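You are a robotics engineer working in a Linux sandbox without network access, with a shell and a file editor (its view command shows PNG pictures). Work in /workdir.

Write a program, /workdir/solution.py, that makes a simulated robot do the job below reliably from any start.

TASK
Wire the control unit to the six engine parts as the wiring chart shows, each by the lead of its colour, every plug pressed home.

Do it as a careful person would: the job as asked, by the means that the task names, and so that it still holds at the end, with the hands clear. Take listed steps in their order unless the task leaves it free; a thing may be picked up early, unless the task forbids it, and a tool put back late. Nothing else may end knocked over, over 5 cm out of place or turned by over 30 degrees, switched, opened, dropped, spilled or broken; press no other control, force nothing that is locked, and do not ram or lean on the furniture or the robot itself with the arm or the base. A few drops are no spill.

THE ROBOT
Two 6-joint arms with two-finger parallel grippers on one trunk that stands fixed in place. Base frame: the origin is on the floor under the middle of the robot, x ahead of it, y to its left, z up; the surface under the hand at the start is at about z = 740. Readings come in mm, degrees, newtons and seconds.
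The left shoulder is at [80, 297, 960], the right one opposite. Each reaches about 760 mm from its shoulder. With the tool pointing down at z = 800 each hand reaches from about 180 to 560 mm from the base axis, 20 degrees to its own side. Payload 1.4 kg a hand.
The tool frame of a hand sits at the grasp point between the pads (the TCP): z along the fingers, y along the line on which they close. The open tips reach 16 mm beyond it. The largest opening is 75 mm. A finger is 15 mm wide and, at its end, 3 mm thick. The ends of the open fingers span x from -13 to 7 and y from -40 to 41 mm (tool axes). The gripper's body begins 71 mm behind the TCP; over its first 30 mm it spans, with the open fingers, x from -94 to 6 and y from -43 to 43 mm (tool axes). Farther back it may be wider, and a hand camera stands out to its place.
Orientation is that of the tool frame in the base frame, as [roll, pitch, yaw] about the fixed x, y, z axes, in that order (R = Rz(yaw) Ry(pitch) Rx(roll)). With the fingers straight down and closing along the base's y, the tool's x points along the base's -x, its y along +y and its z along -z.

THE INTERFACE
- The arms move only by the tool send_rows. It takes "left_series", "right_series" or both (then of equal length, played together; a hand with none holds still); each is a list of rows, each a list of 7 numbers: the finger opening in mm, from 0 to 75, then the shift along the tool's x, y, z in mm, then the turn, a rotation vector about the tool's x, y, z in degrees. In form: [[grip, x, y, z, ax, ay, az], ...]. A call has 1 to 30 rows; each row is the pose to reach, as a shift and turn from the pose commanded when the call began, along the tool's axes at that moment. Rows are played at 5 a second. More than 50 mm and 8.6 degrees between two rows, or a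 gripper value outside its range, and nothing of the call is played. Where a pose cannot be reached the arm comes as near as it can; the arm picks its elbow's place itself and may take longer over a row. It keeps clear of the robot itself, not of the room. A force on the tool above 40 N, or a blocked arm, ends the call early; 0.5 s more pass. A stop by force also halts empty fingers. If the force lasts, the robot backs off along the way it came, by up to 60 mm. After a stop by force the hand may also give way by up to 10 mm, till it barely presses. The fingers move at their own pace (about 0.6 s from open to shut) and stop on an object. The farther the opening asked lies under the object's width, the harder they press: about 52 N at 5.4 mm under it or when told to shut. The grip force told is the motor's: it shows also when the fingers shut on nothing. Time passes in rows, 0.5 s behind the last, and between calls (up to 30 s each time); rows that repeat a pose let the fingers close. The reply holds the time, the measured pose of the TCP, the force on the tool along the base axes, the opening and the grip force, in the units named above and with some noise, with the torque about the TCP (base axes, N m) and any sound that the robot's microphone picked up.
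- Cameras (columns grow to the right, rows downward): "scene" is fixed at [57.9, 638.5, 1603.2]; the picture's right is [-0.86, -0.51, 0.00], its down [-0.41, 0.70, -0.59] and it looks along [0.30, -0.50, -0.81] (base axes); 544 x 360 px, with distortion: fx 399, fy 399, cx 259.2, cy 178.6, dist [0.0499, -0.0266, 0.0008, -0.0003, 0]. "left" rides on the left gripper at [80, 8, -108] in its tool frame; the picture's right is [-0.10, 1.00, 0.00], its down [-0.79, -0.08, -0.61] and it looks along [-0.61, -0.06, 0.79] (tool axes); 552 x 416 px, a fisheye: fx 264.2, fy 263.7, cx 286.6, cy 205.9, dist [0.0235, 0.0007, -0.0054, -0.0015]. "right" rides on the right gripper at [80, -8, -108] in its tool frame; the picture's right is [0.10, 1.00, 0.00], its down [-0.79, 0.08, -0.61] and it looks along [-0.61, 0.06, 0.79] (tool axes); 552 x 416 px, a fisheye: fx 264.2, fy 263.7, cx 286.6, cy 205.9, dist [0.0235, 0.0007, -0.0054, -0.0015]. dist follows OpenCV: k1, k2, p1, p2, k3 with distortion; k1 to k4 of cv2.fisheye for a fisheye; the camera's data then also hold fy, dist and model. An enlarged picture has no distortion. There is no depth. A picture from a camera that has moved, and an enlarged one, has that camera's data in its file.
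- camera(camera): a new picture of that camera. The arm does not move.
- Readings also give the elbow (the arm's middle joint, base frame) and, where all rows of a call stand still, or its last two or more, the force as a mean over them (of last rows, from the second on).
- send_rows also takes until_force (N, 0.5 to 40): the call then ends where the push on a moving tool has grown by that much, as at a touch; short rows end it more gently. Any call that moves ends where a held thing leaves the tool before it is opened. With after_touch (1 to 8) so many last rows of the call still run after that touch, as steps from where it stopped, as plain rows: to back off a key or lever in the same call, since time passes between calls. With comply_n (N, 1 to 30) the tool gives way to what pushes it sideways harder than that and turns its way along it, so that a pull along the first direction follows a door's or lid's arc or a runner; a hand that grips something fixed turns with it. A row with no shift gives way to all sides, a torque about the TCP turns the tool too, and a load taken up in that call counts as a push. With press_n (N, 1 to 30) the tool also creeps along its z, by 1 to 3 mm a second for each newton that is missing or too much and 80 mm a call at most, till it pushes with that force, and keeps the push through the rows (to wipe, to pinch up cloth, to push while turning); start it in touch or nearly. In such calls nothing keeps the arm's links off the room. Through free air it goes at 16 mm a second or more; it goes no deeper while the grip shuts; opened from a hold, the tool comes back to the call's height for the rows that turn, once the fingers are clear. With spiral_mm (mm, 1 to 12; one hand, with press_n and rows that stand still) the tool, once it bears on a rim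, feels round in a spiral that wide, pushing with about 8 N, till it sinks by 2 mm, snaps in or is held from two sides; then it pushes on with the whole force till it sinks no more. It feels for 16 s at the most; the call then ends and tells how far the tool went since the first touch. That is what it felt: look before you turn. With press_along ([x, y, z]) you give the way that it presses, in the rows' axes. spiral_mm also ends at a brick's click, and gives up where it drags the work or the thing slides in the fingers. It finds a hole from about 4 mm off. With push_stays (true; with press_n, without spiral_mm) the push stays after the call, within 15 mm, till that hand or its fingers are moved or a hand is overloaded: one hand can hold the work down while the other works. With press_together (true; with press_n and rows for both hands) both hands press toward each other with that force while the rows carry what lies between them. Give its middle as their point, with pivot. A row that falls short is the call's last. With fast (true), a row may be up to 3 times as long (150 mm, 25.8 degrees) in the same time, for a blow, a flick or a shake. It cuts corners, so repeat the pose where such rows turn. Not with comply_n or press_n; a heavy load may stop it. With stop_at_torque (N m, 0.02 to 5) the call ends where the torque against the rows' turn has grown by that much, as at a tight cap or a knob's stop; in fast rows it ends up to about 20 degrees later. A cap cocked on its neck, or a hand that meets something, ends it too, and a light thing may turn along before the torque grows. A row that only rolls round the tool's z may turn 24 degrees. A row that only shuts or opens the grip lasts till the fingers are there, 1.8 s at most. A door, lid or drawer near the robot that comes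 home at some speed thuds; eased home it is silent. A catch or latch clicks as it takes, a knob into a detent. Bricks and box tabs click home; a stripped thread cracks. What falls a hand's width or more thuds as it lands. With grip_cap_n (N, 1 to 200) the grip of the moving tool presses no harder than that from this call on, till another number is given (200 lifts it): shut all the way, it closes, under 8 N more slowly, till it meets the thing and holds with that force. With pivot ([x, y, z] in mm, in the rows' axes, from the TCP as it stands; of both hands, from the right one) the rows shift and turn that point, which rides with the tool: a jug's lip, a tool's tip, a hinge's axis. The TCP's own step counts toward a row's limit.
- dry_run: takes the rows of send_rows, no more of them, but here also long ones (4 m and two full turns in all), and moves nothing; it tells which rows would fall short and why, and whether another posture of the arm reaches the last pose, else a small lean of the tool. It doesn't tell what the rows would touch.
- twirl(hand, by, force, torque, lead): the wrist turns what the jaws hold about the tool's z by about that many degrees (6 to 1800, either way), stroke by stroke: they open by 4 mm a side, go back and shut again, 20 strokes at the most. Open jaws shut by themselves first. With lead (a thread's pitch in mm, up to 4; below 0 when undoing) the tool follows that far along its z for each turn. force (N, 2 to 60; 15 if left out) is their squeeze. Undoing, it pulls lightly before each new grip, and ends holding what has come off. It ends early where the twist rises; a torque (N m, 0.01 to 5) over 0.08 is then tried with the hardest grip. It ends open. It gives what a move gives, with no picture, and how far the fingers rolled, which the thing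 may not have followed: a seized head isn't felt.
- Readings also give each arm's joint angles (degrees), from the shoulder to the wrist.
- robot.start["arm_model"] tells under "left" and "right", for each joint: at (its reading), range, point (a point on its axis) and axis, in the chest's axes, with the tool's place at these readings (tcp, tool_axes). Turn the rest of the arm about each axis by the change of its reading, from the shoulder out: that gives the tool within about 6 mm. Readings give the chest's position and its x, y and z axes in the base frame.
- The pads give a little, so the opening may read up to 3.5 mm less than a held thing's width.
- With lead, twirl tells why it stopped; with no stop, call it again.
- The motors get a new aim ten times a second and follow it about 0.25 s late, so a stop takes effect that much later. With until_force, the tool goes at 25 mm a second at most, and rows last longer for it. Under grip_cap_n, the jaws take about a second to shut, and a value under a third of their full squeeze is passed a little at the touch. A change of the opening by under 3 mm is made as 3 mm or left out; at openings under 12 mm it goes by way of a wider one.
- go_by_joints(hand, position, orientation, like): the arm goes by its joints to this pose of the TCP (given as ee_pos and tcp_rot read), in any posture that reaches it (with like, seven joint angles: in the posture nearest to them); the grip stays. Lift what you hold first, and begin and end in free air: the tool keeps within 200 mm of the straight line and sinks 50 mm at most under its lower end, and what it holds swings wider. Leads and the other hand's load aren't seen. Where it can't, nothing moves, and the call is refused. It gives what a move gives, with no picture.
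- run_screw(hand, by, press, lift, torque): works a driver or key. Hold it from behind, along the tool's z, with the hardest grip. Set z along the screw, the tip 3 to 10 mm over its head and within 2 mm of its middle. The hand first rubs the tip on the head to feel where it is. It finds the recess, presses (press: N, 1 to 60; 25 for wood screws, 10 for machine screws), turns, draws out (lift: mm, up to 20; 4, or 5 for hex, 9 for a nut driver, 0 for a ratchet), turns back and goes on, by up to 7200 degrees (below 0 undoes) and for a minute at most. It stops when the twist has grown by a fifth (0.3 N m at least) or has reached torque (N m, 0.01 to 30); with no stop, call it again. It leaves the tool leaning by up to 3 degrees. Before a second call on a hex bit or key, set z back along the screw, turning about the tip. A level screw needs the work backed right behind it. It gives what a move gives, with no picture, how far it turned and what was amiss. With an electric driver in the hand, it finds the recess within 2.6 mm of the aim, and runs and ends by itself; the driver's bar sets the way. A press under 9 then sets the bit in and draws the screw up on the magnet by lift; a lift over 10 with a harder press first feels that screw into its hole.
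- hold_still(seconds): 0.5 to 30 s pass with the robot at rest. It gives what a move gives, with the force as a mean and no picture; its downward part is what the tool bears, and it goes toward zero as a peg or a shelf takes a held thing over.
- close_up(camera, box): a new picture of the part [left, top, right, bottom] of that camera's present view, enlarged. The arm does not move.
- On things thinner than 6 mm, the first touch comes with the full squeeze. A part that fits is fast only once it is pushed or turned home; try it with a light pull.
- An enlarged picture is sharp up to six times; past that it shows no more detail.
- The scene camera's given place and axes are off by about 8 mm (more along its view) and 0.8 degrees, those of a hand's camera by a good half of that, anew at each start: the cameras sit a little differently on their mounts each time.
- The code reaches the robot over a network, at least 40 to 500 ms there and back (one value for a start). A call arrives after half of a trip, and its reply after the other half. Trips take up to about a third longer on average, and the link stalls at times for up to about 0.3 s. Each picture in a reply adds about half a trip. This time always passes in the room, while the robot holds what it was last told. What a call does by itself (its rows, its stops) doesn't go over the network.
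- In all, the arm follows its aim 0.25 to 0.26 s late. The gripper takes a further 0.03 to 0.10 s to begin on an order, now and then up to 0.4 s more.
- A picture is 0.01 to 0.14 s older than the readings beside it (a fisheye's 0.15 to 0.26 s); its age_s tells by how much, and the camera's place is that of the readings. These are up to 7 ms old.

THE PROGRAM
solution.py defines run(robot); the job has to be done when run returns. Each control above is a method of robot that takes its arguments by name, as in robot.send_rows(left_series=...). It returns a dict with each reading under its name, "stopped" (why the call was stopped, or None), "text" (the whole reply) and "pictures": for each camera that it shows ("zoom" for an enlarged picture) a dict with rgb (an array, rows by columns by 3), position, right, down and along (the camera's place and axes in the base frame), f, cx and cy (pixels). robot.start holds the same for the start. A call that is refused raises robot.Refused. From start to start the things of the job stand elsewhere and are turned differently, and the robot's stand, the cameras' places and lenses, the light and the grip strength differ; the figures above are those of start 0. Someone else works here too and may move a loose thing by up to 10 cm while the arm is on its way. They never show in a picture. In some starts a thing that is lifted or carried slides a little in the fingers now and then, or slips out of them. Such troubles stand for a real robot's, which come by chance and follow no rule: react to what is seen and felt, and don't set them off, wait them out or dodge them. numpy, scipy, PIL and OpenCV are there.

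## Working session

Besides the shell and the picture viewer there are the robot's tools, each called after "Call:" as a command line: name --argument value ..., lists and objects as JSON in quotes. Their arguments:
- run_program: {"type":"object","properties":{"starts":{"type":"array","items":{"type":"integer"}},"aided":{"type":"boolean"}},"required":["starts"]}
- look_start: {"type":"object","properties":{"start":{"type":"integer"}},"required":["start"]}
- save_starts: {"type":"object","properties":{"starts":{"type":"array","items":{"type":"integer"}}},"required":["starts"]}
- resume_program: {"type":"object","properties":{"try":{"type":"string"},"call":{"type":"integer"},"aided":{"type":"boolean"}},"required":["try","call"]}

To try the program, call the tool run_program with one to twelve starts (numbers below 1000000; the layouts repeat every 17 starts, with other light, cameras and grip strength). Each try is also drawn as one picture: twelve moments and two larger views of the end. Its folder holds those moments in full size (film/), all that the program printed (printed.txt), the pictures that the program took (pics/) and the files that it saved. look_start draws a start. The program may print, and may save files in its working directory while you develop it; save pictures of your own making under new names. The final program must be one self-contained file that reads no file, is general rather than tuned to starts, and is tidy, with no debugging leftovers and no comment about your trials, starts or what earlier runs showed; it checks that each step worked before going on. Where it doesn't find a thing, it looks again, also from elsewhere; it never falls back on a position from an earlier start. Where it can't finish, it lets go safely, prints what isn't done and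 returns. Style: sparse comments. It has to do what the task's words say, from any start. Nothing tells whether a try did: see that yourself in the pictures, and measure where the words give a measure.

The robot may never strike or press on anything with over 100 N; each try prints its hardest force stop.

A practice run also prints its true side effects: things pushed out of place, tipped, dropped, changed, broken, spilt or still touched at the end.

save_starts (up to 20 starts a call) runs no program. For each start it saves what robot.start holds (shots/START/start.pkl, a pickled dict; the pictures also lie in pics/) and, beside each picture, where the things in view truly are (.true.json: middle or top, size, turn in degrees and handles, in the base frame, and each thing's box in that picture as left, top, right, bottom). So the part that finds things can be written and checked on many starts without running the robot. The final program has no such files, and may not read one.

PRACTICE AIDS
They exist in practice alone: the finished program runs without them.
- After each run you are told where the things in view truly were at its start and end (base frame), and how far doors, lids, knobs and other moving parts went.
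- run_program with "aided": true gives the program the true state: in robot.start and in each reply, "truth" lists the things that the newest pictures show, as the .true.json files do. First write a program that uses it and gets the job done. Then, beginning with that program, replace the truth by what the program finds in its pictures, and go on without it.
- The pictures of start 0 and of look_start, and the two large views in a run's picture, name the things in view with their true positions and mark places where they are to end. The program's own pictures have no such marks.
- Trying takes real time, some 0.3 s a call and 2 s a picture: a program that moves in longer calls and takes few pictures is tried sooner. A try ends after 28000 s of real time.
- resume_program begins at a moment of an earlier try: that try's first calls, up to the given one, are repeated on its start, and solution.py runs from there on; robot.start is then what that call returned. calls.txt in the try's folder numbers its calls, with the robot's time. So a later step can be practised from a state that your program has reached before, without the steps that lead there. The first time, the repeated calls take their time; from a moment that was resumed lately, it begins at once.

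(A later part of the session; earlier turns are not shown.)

View /workdir/v/m.png

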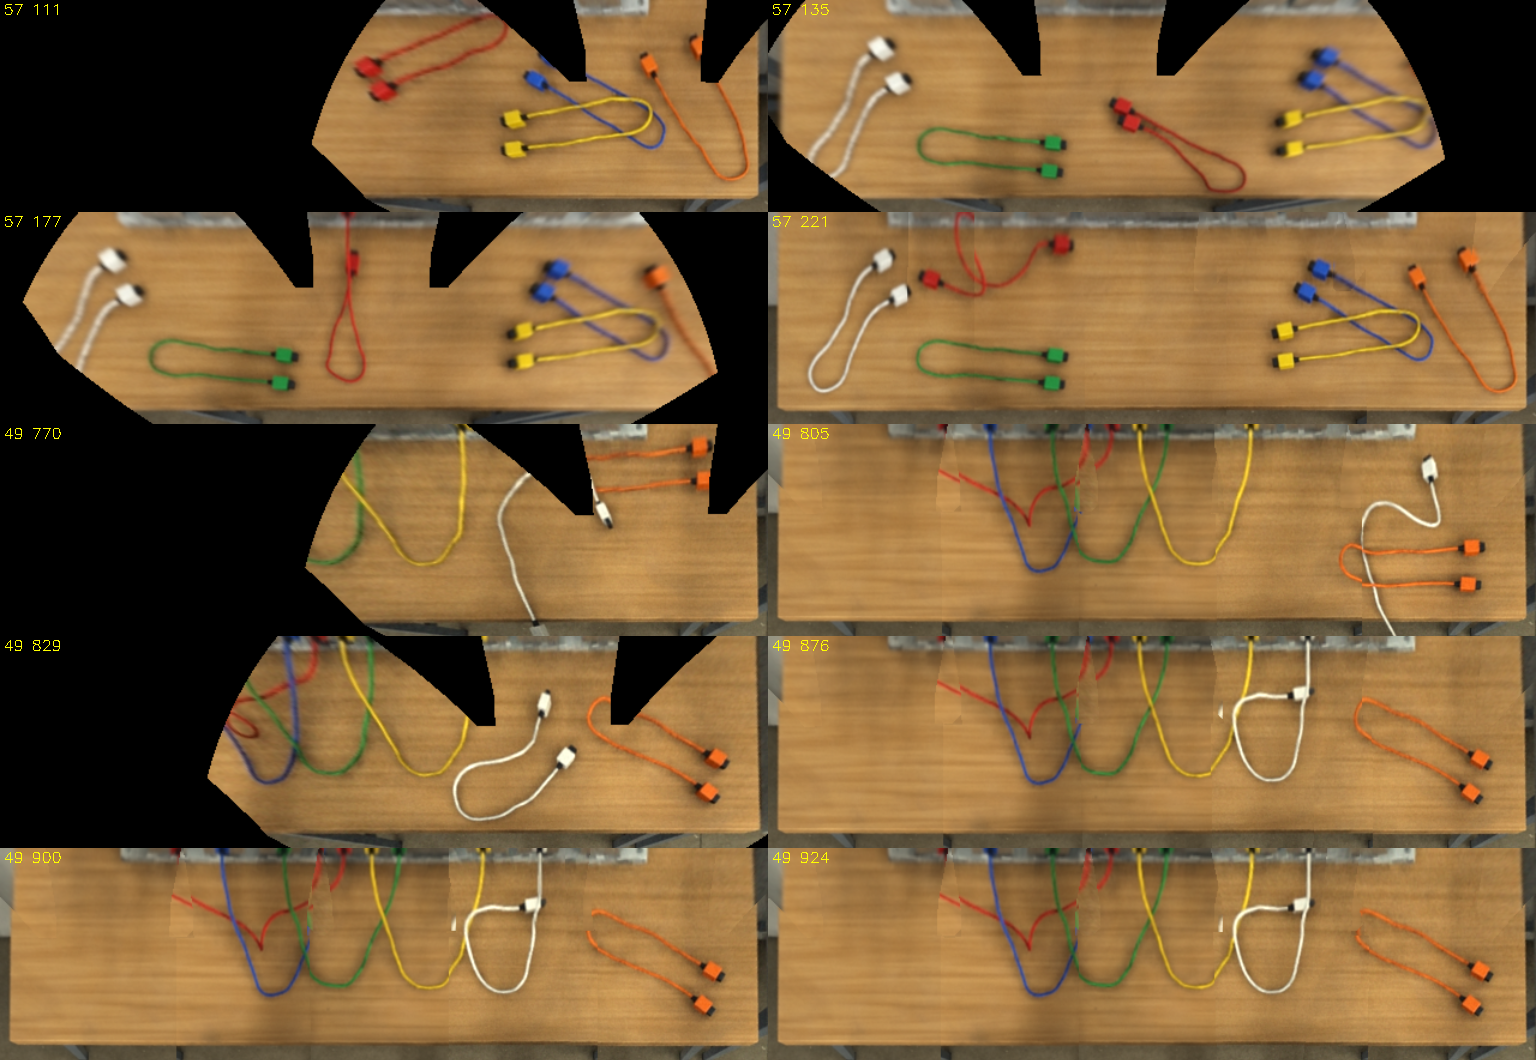

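```bash
cd /workdir && wc -l src/* && cat build.sh && cat src/k_job.py
```

```text
   141 src/a_base.py
   215 src/b_view.py
   100 src/c_bench.py
   141 src/d_plug.py
   264 src/e_arm.py
   101 src/f_room.py
   121 src/g_map.py
    63 src/h_find.py
   150 src/i_plan.py
   269 src/j_lay.py
   561 src/k_job.py
    84 src/z_dev.py
  2210 total
#!/bin/bash
# usage: build.sh [extra file]  -> dev build
cd /workdir; cat src/[a-y]_*.py $1 src/z_dev.py > solution.py; python3 -m py_compile solution.py && wc -l solution.py
# ---------------------------------------------------------------- the job

DEPTH = 12.5
HOME = 1.1
SNUG = .8
PUSHES = (22, 28, 34, 38)
SEEN_OFF = np.array([2., -.3, -1.2])
STATIONS = (460, 230, 0, -230, -460)
STEPS = 80


class Job:
    def __init__(self, robot):
        self.arms = left, right = [Arm(robot, name) for name in ('left', 'right')]
        left.partner, right.partner = right, left
        self.calibration = Calibration(self.arms)
        self.room = Room(self.calibration)
        self.planner = Planner(self.room, self.arms)
        self.parked, self.active = set(), right
        self.map = self.staged = self.passed = None
        self.expected, self.laid, self.tried = {}, {}, []
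        self.counts, self.layers = Counter(), dict.fromkeys(CHART, 0)
        self.plug = self.held = self.other = None

    # ---- getting about and looking

    def travel(self, arm, goal, grip=None):
        if arm.partner not in self.parked:
            self.park(arm.partner)
        self.parked.discard(arm)
        self.active = arm
        if arm.room(arm.solve(goal)) < 0:
            raise Trouble(f'the {arm.name} arm cannot reach that far')
        arm.follow(self.room.route(arm, goal, max(arm.width, grip or 0), (130, 130)), grip, rest=1)
        if not arm.synced and goal[2, 3] > TABLE + 120:
            arm.sync()

    def park(self, arm):
        goal = frame(tool_axes(25 * DEG * arm.side, 12 * DEG), (290, 440 * arm.side, 1010))
        arm.follow(self.room.route(arm, goal, arm.width, (150, 150)))
        self.parked.add(arm)

    def sight(self, arm, slack):
        """Adds a sight of the bench to the calibration, if it is seen well."""
        view = arm.look()
        if not self.calibration.count(arm):
            T, information, share = search_bench(view) or (None, None, 0)
        else:
            T = fit_bench(view, inv(view.pose) @ self.room.bench, self.room.seated_plugs(), slack)[0]
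            T, information, share = fit_bench(view, T, self.room.seated_plugs(), 4)
        if self.room.bench is not None and T is not None: log('sight', share, difference(self.room.bench, view.pose @ T) / (1, 1, 1, DEG, DEG, DEG))
        if share > .45:
            self.calibration.add(view, T, information)

    def calibrate(self, arm):
        s = arm.side
        for x, y, z in ((350, 50 + 100 * s, 945), (320, 50 + 160 * s, 920), (380, 50 + 60 * s, 975), (330, 200 * s, 960)):
            self.travel(arm, frame(tool_axes(0, 38 * DEG), (x, y, z)), 75)
            self.sight(arm, 20)
            if arm not in self.calibration.fingers:
                place, share = fit_fingers(arm.zoom(apply(inv(arm.mount), (0, 0, 5)), 55))
                log('fingers', share, place)
                if share > .5:
                    self.calibration.fingers[arm] = place
            if self.calibration.count(arm) and arm in self.calibration.fingers:
                break
        else:
            raise Trouble(f'the {arm.name} camera has no good view of the bench')
        for p, heading, tilt, slack in (((-180, 200 * s, 150), 0, 42, 20), ((-130, -30 * s, 120), 45, 40, 12),
                                        ((-130, 30 * s, 120), -45, 40, 8), ((-100, 110 * s, 180), 0, 15, 8)):
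            p = apply(self.room.bench, p) - Y * (self.room.bench[1, 3] - 150 * s) * .5
            goal = frame(tool_axes(heading * DEG, tilt * DEG), p)
            if arm.room(arm.solve(goal)) > 0:
                self.travel(arm, goal)
                self.sight(arm, slack)

    def overlook(self, y, slack=0):
        """Takes a camera to where it looks down on the table round this y of the map."""
        x, y, _ = self.room.on_table((-265, np.clip(y, -480, 480)))
        if abs(self.active.pose[1, 3] - y) < slack:
            return self.active
        arm = self.active if y * self.active.side > 40 else self.arms[int(y < 0)]
        for tilt, ahead in ((8, 0), (12, 0), (16, 20), (20, 30), (16, 60), (20, 80), (28, 0)):
            goal = frame(tool_axes(0, tilt * DEG), (x + ahead, y, 985))
            if arm.room(arm.solve(goal)) > 4 * DEG:
                break
        self.travel(arm, goal, 75)
        return arm

    def survey(self, stations=STATIONS):
        self.map = Survey(self.room)
        for y in stations[::self.active.side]:
            self.map.add(self.overlook(y).look())
        return self.map

    def locate(self, colour):
        """The loose plugs of a colour."""
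        wanted, plugs = len(self.room.free_sockets(colour)), []
        for stations in [self.expected.get(colour, 0.)], STATIONS:
            for full, place in self.survey(stations).blobs(colour)[:wanted + 2]:
                plug = Plug(colour, self.room.on_table(place, BODY[2]))
                if len(plugs) == wanted or full < .55 and plugs or any(norm(plug.place - other.place) < 16 for other in plugs):
                    continue
                arm = self.overlook(place[1], 170)
                if plug.look(arm, 14) and all(norm(plug.place - other.place) > 12 for other in plugs):
                    plugs.append(plug)
            if len(plugs) == wanted:
                break
        return plugs

    # ---- leads

    def haul(self, arm, corners, colour, least, stride):
        """Follows a path with a lead in the fingers; one that does not come along freely is put back."""
        path = [q for a, b in zip([arm.q] + corners, corners) for q in arm.steps(a, b, stride)]
        for first in range(0, len(path), 5):
            part = path[first:first + 5]
            arm.follow(part, stride=40)
            lag = norm(arm.pose[:3, 3] - arm.true_pose(part[-1])[:3, 3])
            if lag > 12: log('lag', lag, arm.force)
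            if arm.width < least:
                raise Trouble(f'the {colour} lead slipped out of the fingers')
            if lag > 20:
                arm.follow(path[:first + 4][::-1], stride=36)
                self.let_go(arm)
                raise Trouble(f'the {colour} lead is caught')

    def find_cable(self, arm, colour, pinch):
        """The pinch's pose, moved to where the cable is seen from close by."""
        goal, shape = pinch.pose, pinch.shape
        shifts = np.mgrid[-40:41, -40:41].reshape(2, -1).T
        for _ in range(3):
            self.travel(arm, shifted(goal, Z * 48), PINCH_OPENING)
            near = Survey(self.room)
            near.add(arm.look())
            fits = on_map(cv2.GaussianBlur(near.cables[colour], (0, 0), 1), shape + shifts[:, None]).mean(1)
            crowding = ramp(on_map(near.gaps(set(CHART) - {colour}), shape[2] + shifts), 16, 6)
            best = (fits - norm(shifts) / 100 - .3 * crowding).argmax()
            log('recentre', fits[best], shifts[best], crowding[best])
            goal, shape = shifted(goal, self.room.bench[:3, :2] @ shifts[best]), shape + shifts[best]
            if fits[best] < .4 or self.room.clearance(arm, goal, PINCH_OPENING) < 0:
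                break
            if norm(shifts[best]) < 14:
                return goal
        raise Trouble(f'the {colour} lead is no longer there')

    def move_lead(self, move):
        colour, pinch, path = move.colour, move.pinch, move.path
        arm = pinch.arm
        log('PLAN', 'hop' if move.passing else 'stage' if self.staged == colour else 'park', colour, arm.name, pinch.place, pinch.goal)
        self.tried.append(pinch.place)
        goal = self.find_cable(arm, colour, pinch)
        arm.glide(shifted(goal, Z * 30), stride=7)
        for rise in (16, 6, -2.5):
            arm.creep(goal[:3, 3] + Z * rise - arm.pose[:3, 3], 4)
        for _ in range(2):
            if arm.pose[2, 3] - arm.true_pose(arm.aim)[2, 3] > 14 or arm.pose[2, 3] - goal[2, 3] > 1.2:
                break
            arm.creep(-3 * Z)
        arm.set_grip(0)
        log('pinch', arm.width, arm.pose[:3, 3] - goal[:3, 3], arm.force)
        if not 1.2 < arm.width < 5.5:
            raise Trouble(f'the fingers did not get the {colour} cable alone')
        self.expected[colour] = move.plugs[1]
        self.layers[colour] = max(self.layers.values()) + 1
        self.haul(arm, path[:7], colour, .4, 24)
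        arm.play([arm.aim] * 4)
        arm.follow(path[7:-1] + levelled(arm, *path[-2:]), stride=16, rest=1)
        self.tried.pop()
        self.passed = colour if move.passing else None
        self.let_go(arm, PINCH_OPENING)

    def lies_over(self, mover, upper, lower):
        """Whether one lead hides the other at their crossings; in doubt, the one moved last lies on top."""
        votes = []
        for place, *stretches in mover.crossings(upper, lower)[:3]:
            arm = self.overlook(place[1], 60)
            view = arm.zoom(apply(inv(arm.pose @ arm.mount), self.room.on_table(place)), 50)
            votes.append(covered(view, self.room, lower, stretches[1]) - covered(view, self.room, upper, stretches[0]))
            log('over', upper, lower, place, votes[-1])
        return bool(votes) and np.clip(votes, -4, 4).sum() > 1 - 2 * np.sign(self.layers[upper] - self.layers[lower])

    def uppermost(self, mover, colour, below=()):
        """The lead to move first so that this one comes free."""
        for other in mover.loose:
            if other not in (colour, *below) and self.lies_over(mover, other, colour):
                return self.uppermost(mover, other, (colour, *below))
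        return colour

    def arrange(self, colour):
        """Makes one move toward this lead's lying on top, ready to be wired, with no other lead in its way."""
        mover = Mover(self.planner, self.survey())
        if not mover.legs[colour]:
            raise Trouble(f'no loose {colour} plug in sight')
        self.expected[colour] = mover.legs[colour][0][0, 1]
        for other in mover.blockers(colour) * (colour in mover.loose) + [colour]:
            first = self.uppermost(mover, other) if self.counts['cleared', colour, other] < 4 else colour
            if colour != first and self.counts['cleared', colour, first] < 4:
                self.counts['cleared', colour, first] += 1
                move = mover.plan(first, False, first != self.passed and mover.must_cross(first), self.tried)
                if move and (first != other or not mover.idle(move)):
                    return self.move_lead(move)
        self.counts['staged', colour] += 1
        patient = self.counts['staged', colour] < 4
        move = mover.plan(colour, True, patient and colour != self.passed, self.tried)
        if not move:
            self.staged = colour
            self.counts['staged', colour] += 3
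            raise Trouble(f'no way to move the {colour} lead')
        self.staged = None if move.passing else colour
        try:
            self.move_lead(move)
        except Trouble:
            self.staged = None if patient else colour
            raise

    # ---- plugs

    def pick(self, arm, plug, grasp, repeats):
        """Takes a plug and lifts it clear of the table."""
        def tool(rise, offset=0.):
            T = shifted(grasp.tool(plug.pose), Z * rise + unit(plug.pose[:3, 0] * (1, 1, 0)) * offset)
            if self.room.clearance(arm, T, OPENING) < -1:
                raise Trouble(f'no room for the hand at the {plug.colour} plug')
            return T

        self.travel(arm, tool(48), OPENING)
        if not plug.look(arm, 14):
            raise Trouble(f'the {plug.colour} plug is no longer there')
        arm.glide(tool(34), stride=7)
        arm.creep(tool(22)[:3, 3] - arm.pose[:3, 3], 5)
        if not plug.look(arm, 6) or norm(difference(arm.pose, tool(22))[3:]) > 15 * DEG:
            raise Trouble(f'the {plug.colour} plug has moved')
        crowding, offset, rise = plug.landing()
        if repeats:
            offset, rise = (offset, -24, 0, 22)[repeats % 4], 4
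        if offset:
            arm.creep(tool(20, offset)[:3, 3] - arm.pose[:3, 3], 5)
        for goal in [tool(rise + 9, offset), tool(rise, offset)] + [tool(rise, offset / 3)] * bool(offset):
            arm.creep(goal[:3, 3] - arm.pose[:3, 3], 4)
        for _ in range(3):
            miss = tool(rise)[:3, 3] - arm.pose[:3, 3]
            if norm(miss * (1, 1, 1.6)) < 2.5 or arm.pose[2, 3] - arm.true_pose(arm.aim)[2, 3] > 14:
                break
            arm.creep(miss)
        log('down', crowding, offset, rise, difference(plug.pose, shifted(plug.pose, arm.pose[:3, 3] - tool(rise)[:3, 3]))[:3], arm.force)
        if tool(rise)[2, 3] - arm.pose[2, 3] < -4:
            raise Trouble(f'the fingers do not get down beside the {plug.colour} plug')
        held = inv(arm.pose) @ plug.pose
        arm.set_grip(0)
        log('grip', arm.width)
        if not (17.5 < arm.width < 20.3 or 11.5 < arm.width < 14.5):
            raise Trouble(f'the {plug.colour} plug is not held squarely')
        along = unit(held[:3, 0] * (1, 0, 1))
        across = np.c_[along, Y, np.cross(along, Y)] @ about(0, np.pi / 2 * (arm.width < 16))
        self.plug, self.held = plug, frame(across, held[:3, 3] * (1, 0, 1))
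        nose = apply(inv(self.room.bench), apply(plug.pose, X * NOSE_TIP))[0]
        back = -plug.pose[:3, 0] * 26 * (plug.covered() or offset < 0) - X * max(nose + 42, 0)
        if norm(back):
            arm.creep(back * (1, 1, 0) + Z * 7, 7)
        arm.creep(Z * 45, 9)
        self.check_held(arm, arm.zoom(apply(inv(arm.mount), self.held[:3, 3]), 40))

    def check_held(self, arm, view):
        """Measures how the plug sits between the fingers."""
        T = inv(arm.mount) @ self.held
        spread = [8, .7, 8, .02, .1, .02] if arm.width > 16 else [8, 8, .7, .02, .02, .1]
        score, start = match_held(view, T, self.plug.colour)
        fits = [fit_plug(view, pose, self.plug.colour, spread, 2, frame(pose[:3, :3], T[:3, 3])) for pose in (T, start)]
        fit, share = fits[int(fits[1][1] > fits[0][1] + .03)]
        log('held', score, fits[0][1], fits[1][1], difference(T, fit) / (1, 1, 1, DEG, DEG, DEG), arm.width)
        if arm.width < 10 or score + share < .5 or share < .33:
            raise Trouble(f'the {self.plug.colour} plug does not sit in the fingers')
        self.held = arm.mount @ fit

    def carry(self, arm, goal):
        self.haul(arm, self.room.route(arm, goal, OPENING, (100, 100)), self.plug.colour, 10, 22)

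    def lay_down(self, arm):
        colour, earlier = self.plug.colour, self.laid.setdefault(self.plug.colour, [])
        goal = self.planner.resting_place(arm, self.plug, self.held, self.other, self.map.gaps(set(CHART) - {colour}), earlier)
        earlier.append(self.room.mapped((goal @ self.held)[:3, 3]))
        log('lay', earlier[-1], np.array(attitude(goal @ self.held)) / DEG, arm.width)
        self.carry(arm, shifted(goal, Z * 30))
        for rise in (12, 1.5):
            arm.creep(goal[:3, 3] + Z * rise - arm.pose[:3, 3], 5)
        self.expected[colour] = earlier[-1][1]
        if arm.width < 16:
            self.plug = None
            arm.set_grip(22)
            arm.creep(sideways(goal, self.held), 4)
        self.let_go(arm)

    def let_go(self, arm, grip=OPENING - 3):
        self.plug = None
        arm.set_grip(grip)
        arm.creep(Z * 45 - X * 10, 8)

    def measure(self, arm, name, socket):
        """Measures the socket's place and the plug's seat in the fingers in one enlarged picture."""
        camera, mouth = arm.pose @ arm.mount, frame(p=Y * SOCKETS[name])
        view = arm.zoom((apply(inv(camera) @ socket, Z * 4) + apply(inv(arm.mount), self.held[:3, 3])) / 2, 44)
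        self.check_held(arm, view)
        bench = socket @ inv(mouth)
        T, _, share = fit_bench(view, inv(camera) @ bench, self.room.seated_plugs() + [inv(bench) @ arm.pose @ self.held], 3)
        log('bench', share, difference(socket, camera @ T @ mouth) / (1, 1, 1, DEG, DEG, DEG))
        if share > .4:
            socket = frame(socket[:3, :3], (camera @ T @ mouth)[:3, 3])
        log('nose', self.nose(arm, socket), difference(socket, arm.pose @ self.held)[3:] / DEG, arm.force)
        return socket

    def nose(self, arm, socket):
        """How far the nose is into the socket, to its left and above its middle."""
        return apply(inv(socket) @ arm.pose @ self.held, X * NOSE_TIP) - SEEN_OFF

    def press(self, arm, start, depths, forces):
        """Presses along the socket, one row for each depth beyond the start and its force."""
        way, point = self.room.bench[:3, 0], apply(self.held, NOSE)
        aims = [arm.leaning(arm.inverse(shifted(start, way * depth)), point, way * force) for depth, force in zip(depths, forces)]
        before = arm.pose
        try:
            arm.play(aims)
        except Trouble as trouble:
            log('press stop', trouble)
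        log('press', max(forces), arm.pose[:3, 3] - before[:3, 3], arm.force, 'snap' in arm.sounds and 'snap')

    def entered(self, arm, socket):
        depth, side, up = self.nose(arm, socket)
        return depth > 0 and abs(side) < (2.2 if depth > 2.4 else 1.2) and abs(up) < 1.6

    def insert(self, arm, name):
        socket = self.room.bench @ frame(p=Y * SOCKETS[name])
        # The approach slants where the first joint would otherwise stand still, within its play.
        azimuth = arm.solve(self.room.socket(name) @ inv(self.held))[0]
        slant = np.copysign(max(.4 - abs(azimuth), 0), azimuth)

        def target(gap):
            return np.array([-gap, slant * max(gap - 3, 0), -.2])

        def tool(gap):
            return socket @ frame(p=target(gap) - X * NOSE_TIP) @ inv(self.held)

        def advance(gap, gain=1.):
            arm.creep(socket[:3, :3] @ ((target(gap) - self.nose(arm, socket)) * (1, gain, gain)))

        self.carry(arm, tool(64))
        self.sight(arm, 5)
        socket = self.measure(arm, name, self.room.bench @ frame(p=Y * SOCKETS[name]))
        for tries in range(1, 5):
            if not self.planner.serves(arm, name, self.held, 2):
                break
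            arm.glide(tool(48), stride=4)
            advance(35)
            for gap, gain in ((23, 1), (12, .9), (3.5, .8)):
                socket = self.measure(arm, name, socket)
                if abs(difference(socket, arm.pose @ self.held)[3]) > 1.3 * DEG:
                    arm.glide(tool(gap + 9), stride=4)
                    socket = self.measure(arm, name, socket)
                advance(gap, gain)
            socket = self.measure(arm, name, socket)
            if np.abs(self.nose(arm, socket)[1:]).max() < 3:
                advance(-1.5, .8)
                log('touch', self.nose(arm, socket))
                socket, start = self.feel_in(arm, name, socket)
                if not self.entered(arm, socket):
                    self.press(arm, start, (1, 0, 0), (3, 1, 0))
                elif self.press_home(arm, name, socket, start, PUSHES[:tries]):
                    self.room.seated[name] = self.plug.colour
                    return self.let_go(arm)
                elif self.nose(arm, socket)[0] > 6:
                    self.let_go(arm)
                    return self.audit([name])
            for gap in (10, 60):
                arm.creep(socket[:3, 0] * (-gap - self.nose(arm, socket)[0]), 3 if gap < 20 else 8)
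            arm.glide(tool(64))
        raise Trouble(f'the {self.plug.colour} plug does not go into socket {name}')

    def feel_in(self, arm, name, socket):
        """Presses lightly, and slides a nose that bears on the rim toward the opening."""
        start = arm.forward(arm.aim)
        self.press(arm, start, np.linspace(0, 2, 6), (1, 2, 3, 4, 5, 5))
        socket = self.measure(arm, name, socket)
        for _ in range(3):
            miss = self.nose(arm, socket) * (0, 1, 1)
            if self.entered(arm, socket) or norm(miss) > 5:
                break
            start = shifted(start, -socket[:3, :3] @ miss)
            self.press(arm, start, (1, 0, 0, 1, 2, 2), (2, 0, 0, 3, 5, 5))
            socket = self.measure(arm, name, socket)
        return socket, start

    def press_home(self, arm, name, socket, start, pushes):
        """Presses harder and harder until the plug snaps in, and tells whether it did."""
        arm.heard('snap')
        for top in pushes:
            way = np.clip(DEPTH - self.nose(arm, socket)[0], 3, 9)
            rising, falling = np.linspace(6, top, 7), np.linspace(top, 0, 7)[1:]
            self.press(arm, start, np.r_[np.linspace(2, way, 7), [way] * 9], np.r_[rising, top, top, falling, 0])
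            if arm.heard('snap'):
                return True
            socket, start = self.measure(arm, name, socket), arm.forward(arm.q)
            if not self.entered(arm, socket):
                break
        return False

    # ---- checking

    def protrusion(self, name):
        """How far the right plug stands out of a socket, seen from aside, or None if it is not seen there."""
        plug, colour, gaps = frame(p=(-BODY[0], SOCKETS[name], 0)), COLOURS[name], []
        for arm, goal in islice(self.planner.outlooks(name, self.active), 3):
            self.travel(arm, goal, 75)
            back = inv(arm.pose @ arm.mount)
            view = arm.zoom(apply(back @ self.room.socket(name), X * 10), 55)
            T, _, sure = fit_bench(view, back @ self.room.bench, self.room.seated_plugs() + [plug], 6)
            score, start = Patch(view, (T @ plug)[:3, 3], colour).match(T @ plug, 12)
            fit, share = fit_plug(view, start, colour, [8, 1, 1, .05, .05, .08], prior=T @ plug, seated=True)
            gap = HOME - difference(T @ plug, fit)[0]
            log('audit', name, arm.name, sure, score, share, difference(T @ plug, fit) / (1, 1, 1, DEG, DEG, DEG))
            if score + share > .7 and share > .35:
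                gaps.append(gap)
                if sure > .5 and share > .5 and gaps == [gap] and gap < SNUG:
                    return gap
        return np.median(gaps) if gaps else None

    def press_again(self, name, gap, pushes):
        """Takes hold of a plug that sticks in its socket and presses it home."""
        arm, grasp = self.planner.servers(name)[0]
        self.travel(arm, self.room.socket(name, gap) @ inv(grasp.held) @ frame(p=-50 * Z), OPENING)
        self.sight(arm, 5)
        goal = self.room.socket(name, gap) @ inv(grasp.held)
        for back in (28, 14, 5, 0):
            arm.creep(apply(goal, -back * Z) - arm.pose[:3, 3], 4)
        arm.set_grip(0)
        log('again', arm.width, arm.pose[:3, 3] - goal[:3, 3])
        if arm.width < 17:
            raise Trouble(f'the fingers missed the plug in socket {name}')
        self.plug, self.held = Plug(COLOURS[name], goal[:3, 3]), grasp.held
        try:
            socket = self.measure(arm, name, self.room.bench @ frame(p=Y * SOCKETS[name]))
            self.press_home(arm, name, socket, arm.forward(arm.q), pushes)
        finally:
            self.let_go(arm)

    def audit(self, names):
        """Looks whether plugs are home in these sockets, and presses those that stand out."""
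        for name in names:
            gap = self.protrusion(name)
            for tries in (1, 2, 3):
                if gap is None or gap < SNUG + .3 * tries - .3 and name in self.room.seated:
                    break
                log('TROUBLE audit', name, gap)
                self.room.seated[name] = COLOURS[name]
                self.attempt(self.press_again, name, max(gap, 0), PUSHES[:tries])
                gap = self.protrusion(name)
            if gap is None or gap > 2:
                log('TROUBLE audit: not home', name, gap)
                self.room.seated.pop(name, None)

    # ---- the whole

    def advance(self, colour):
        """Takes the next step toward wiring a lead."""
        whole = len(self.room.free_sockets(colour)) == 2
        if whole and self.staged != colour:
            return self.arrange(colour)
        options, plugs = [], self.locate(colour)
        if len(plugs) < len(self.room.free_sockets(colour)) and self.counts['pressed', colour]:
            self.counts['pressed', colour] = 0
            return self.audit(CHART[colour])
        for plug in plugs:
            other = next((other for other in plugs if other is not plug), None)
            repeats = sum(norm(place - self.room.mapped(plug.place)) < 15 for place in self.tried)
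            options += [(cost + 3 * repeats, plug, other, repeats, *way) for cost, *way in self.planner.options(plug, other)]
        cost, plug, other, repeats, arm, grasp, name = min(options, key=lambda option: option[0], default=[np.inf] + [None] * 6)
        log('best', cost, name)
        if cost > 9 and (not options or self.counts['staged', colour] < 3 + self.counts['failed', colour] / 2 and not on_edge(plug.pose)):
            self.staged = None
            return self.arrange(colour)
        log('PLAN', colour, self.room.mapped(plug.place), heading_of(plug.pose) / DEG, arm.name, grasp.name, name, cost)
        seats = [self.room.socket(name)[:3, 3] for name in CHART[colour] if name in self.room.seated]
        self.other = (seats + [(other or plug).place])[0]
        self.tried.append(self.room.mapped(plug.place))
        self.pick(arm, plug, grasp, repeats)
        self.tried.pop()
        if name is None or arm.width < 16 or not self.planner.serves(arm, name, self.held, 2):
            return self.lay_down(arm)
        self.counts['pressed', colour] += 1
        self.insert(arm, name)
        log('SEATED', name)
        self.expected[colour] = self.room.mapped(self.other)[1]
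        self.tried.clear()
        self.laid.clear()

    def recover(self):
        """Lays down what the hand holds and lifts it clear."""
        arm = self.active
        if self.plug is not None and arm.width > 10:
            with suppress(Trouble):
                gap = apply(inv(self.room.bench) @ arm.pose @ self.held, X * NOSE_TIP)[0]
                if gap > -45:
                    arm.creep(-self.room.bench[:3, 0] * (gap + 45), 4)
                return self.lay_down(arm)
        if arm.grip < 10 and arm.width > .4 and arm.pose[2, 3] > TABLE + 35:
            place = np.clip(self.room.mapped(arm.pose[:3, 3]), (-230, -540), (-110, 540))
            path = dangling(self.room, arm, [(self.room.on_table(place, 25), heading_of(arm.pose) + np.pi)])
            if path:
                arm.follow(path, stride=15)
        if arm.grip < 10 or arm.pose[2, 3] < TABLE + 60:
            self.let_go(arm)

    def attempt(self, step, *arguments):
        """Takes a step and tells whether it worked; if not, the hand is freed for another try."""
        try:
            step(*arguments)
            return True
        except Trouble as trouble:
            log('TROUBLE', trouble)
        for _ in range(2):
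            try:
                self.recover()
                break
            except Trouble as trouble:
                log('TROUBLE in recover', trouble)
                self.plug = None
        return False

    def prepare(self):
        for arm in self.arms[::-1]:
            if not any(self.attempt(self.calibrate, arm) for _ in range(3)):
                raise Trouble(f'the {arm.name} camera does not make out the bench')
        log('BENCH', self.room.bench[:3, 3])

    def wire(self):
        checked = False
        for _ in range(STEPS):
            left = [colour for colour in ORDER if self.room.free_sockets(colour)]
            if any([arm.heard('pop') for arm in self.arms]) or not left:
                if checked:
                    return
                checked = self.attempt(self.audit, sorted(self.room.seated, key=SOCKETS.get)) and len(self.room.seated) == len(SOCKETS)
                continue
            colour = min(left, key=lambda colour: self.counts['steps', colour] // 20)
            self.counts['steps', colour] += 1
            self.counts['failed', colour] += not self.attempt(self.advance, colour)

    def finish(self):
        for arm in self.arms:
            any(self.attempt(self.park, arm) for _ in range(3))
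        missing = [f'{COLOURS[name]} plug in socket {name}' for name in SOCKETS if name not in self.room.seated]
        print('Not done: ' + ', '.join(missing) + '.' if missing else 'All twelve plugs are home.')


def run(robot):
    job = Job(robot)
    try:
        job.prepare()
        job.wire()
    except Trouble as trouble:
        print(f'Giving up: {trouble}.')
    job.finish()
```

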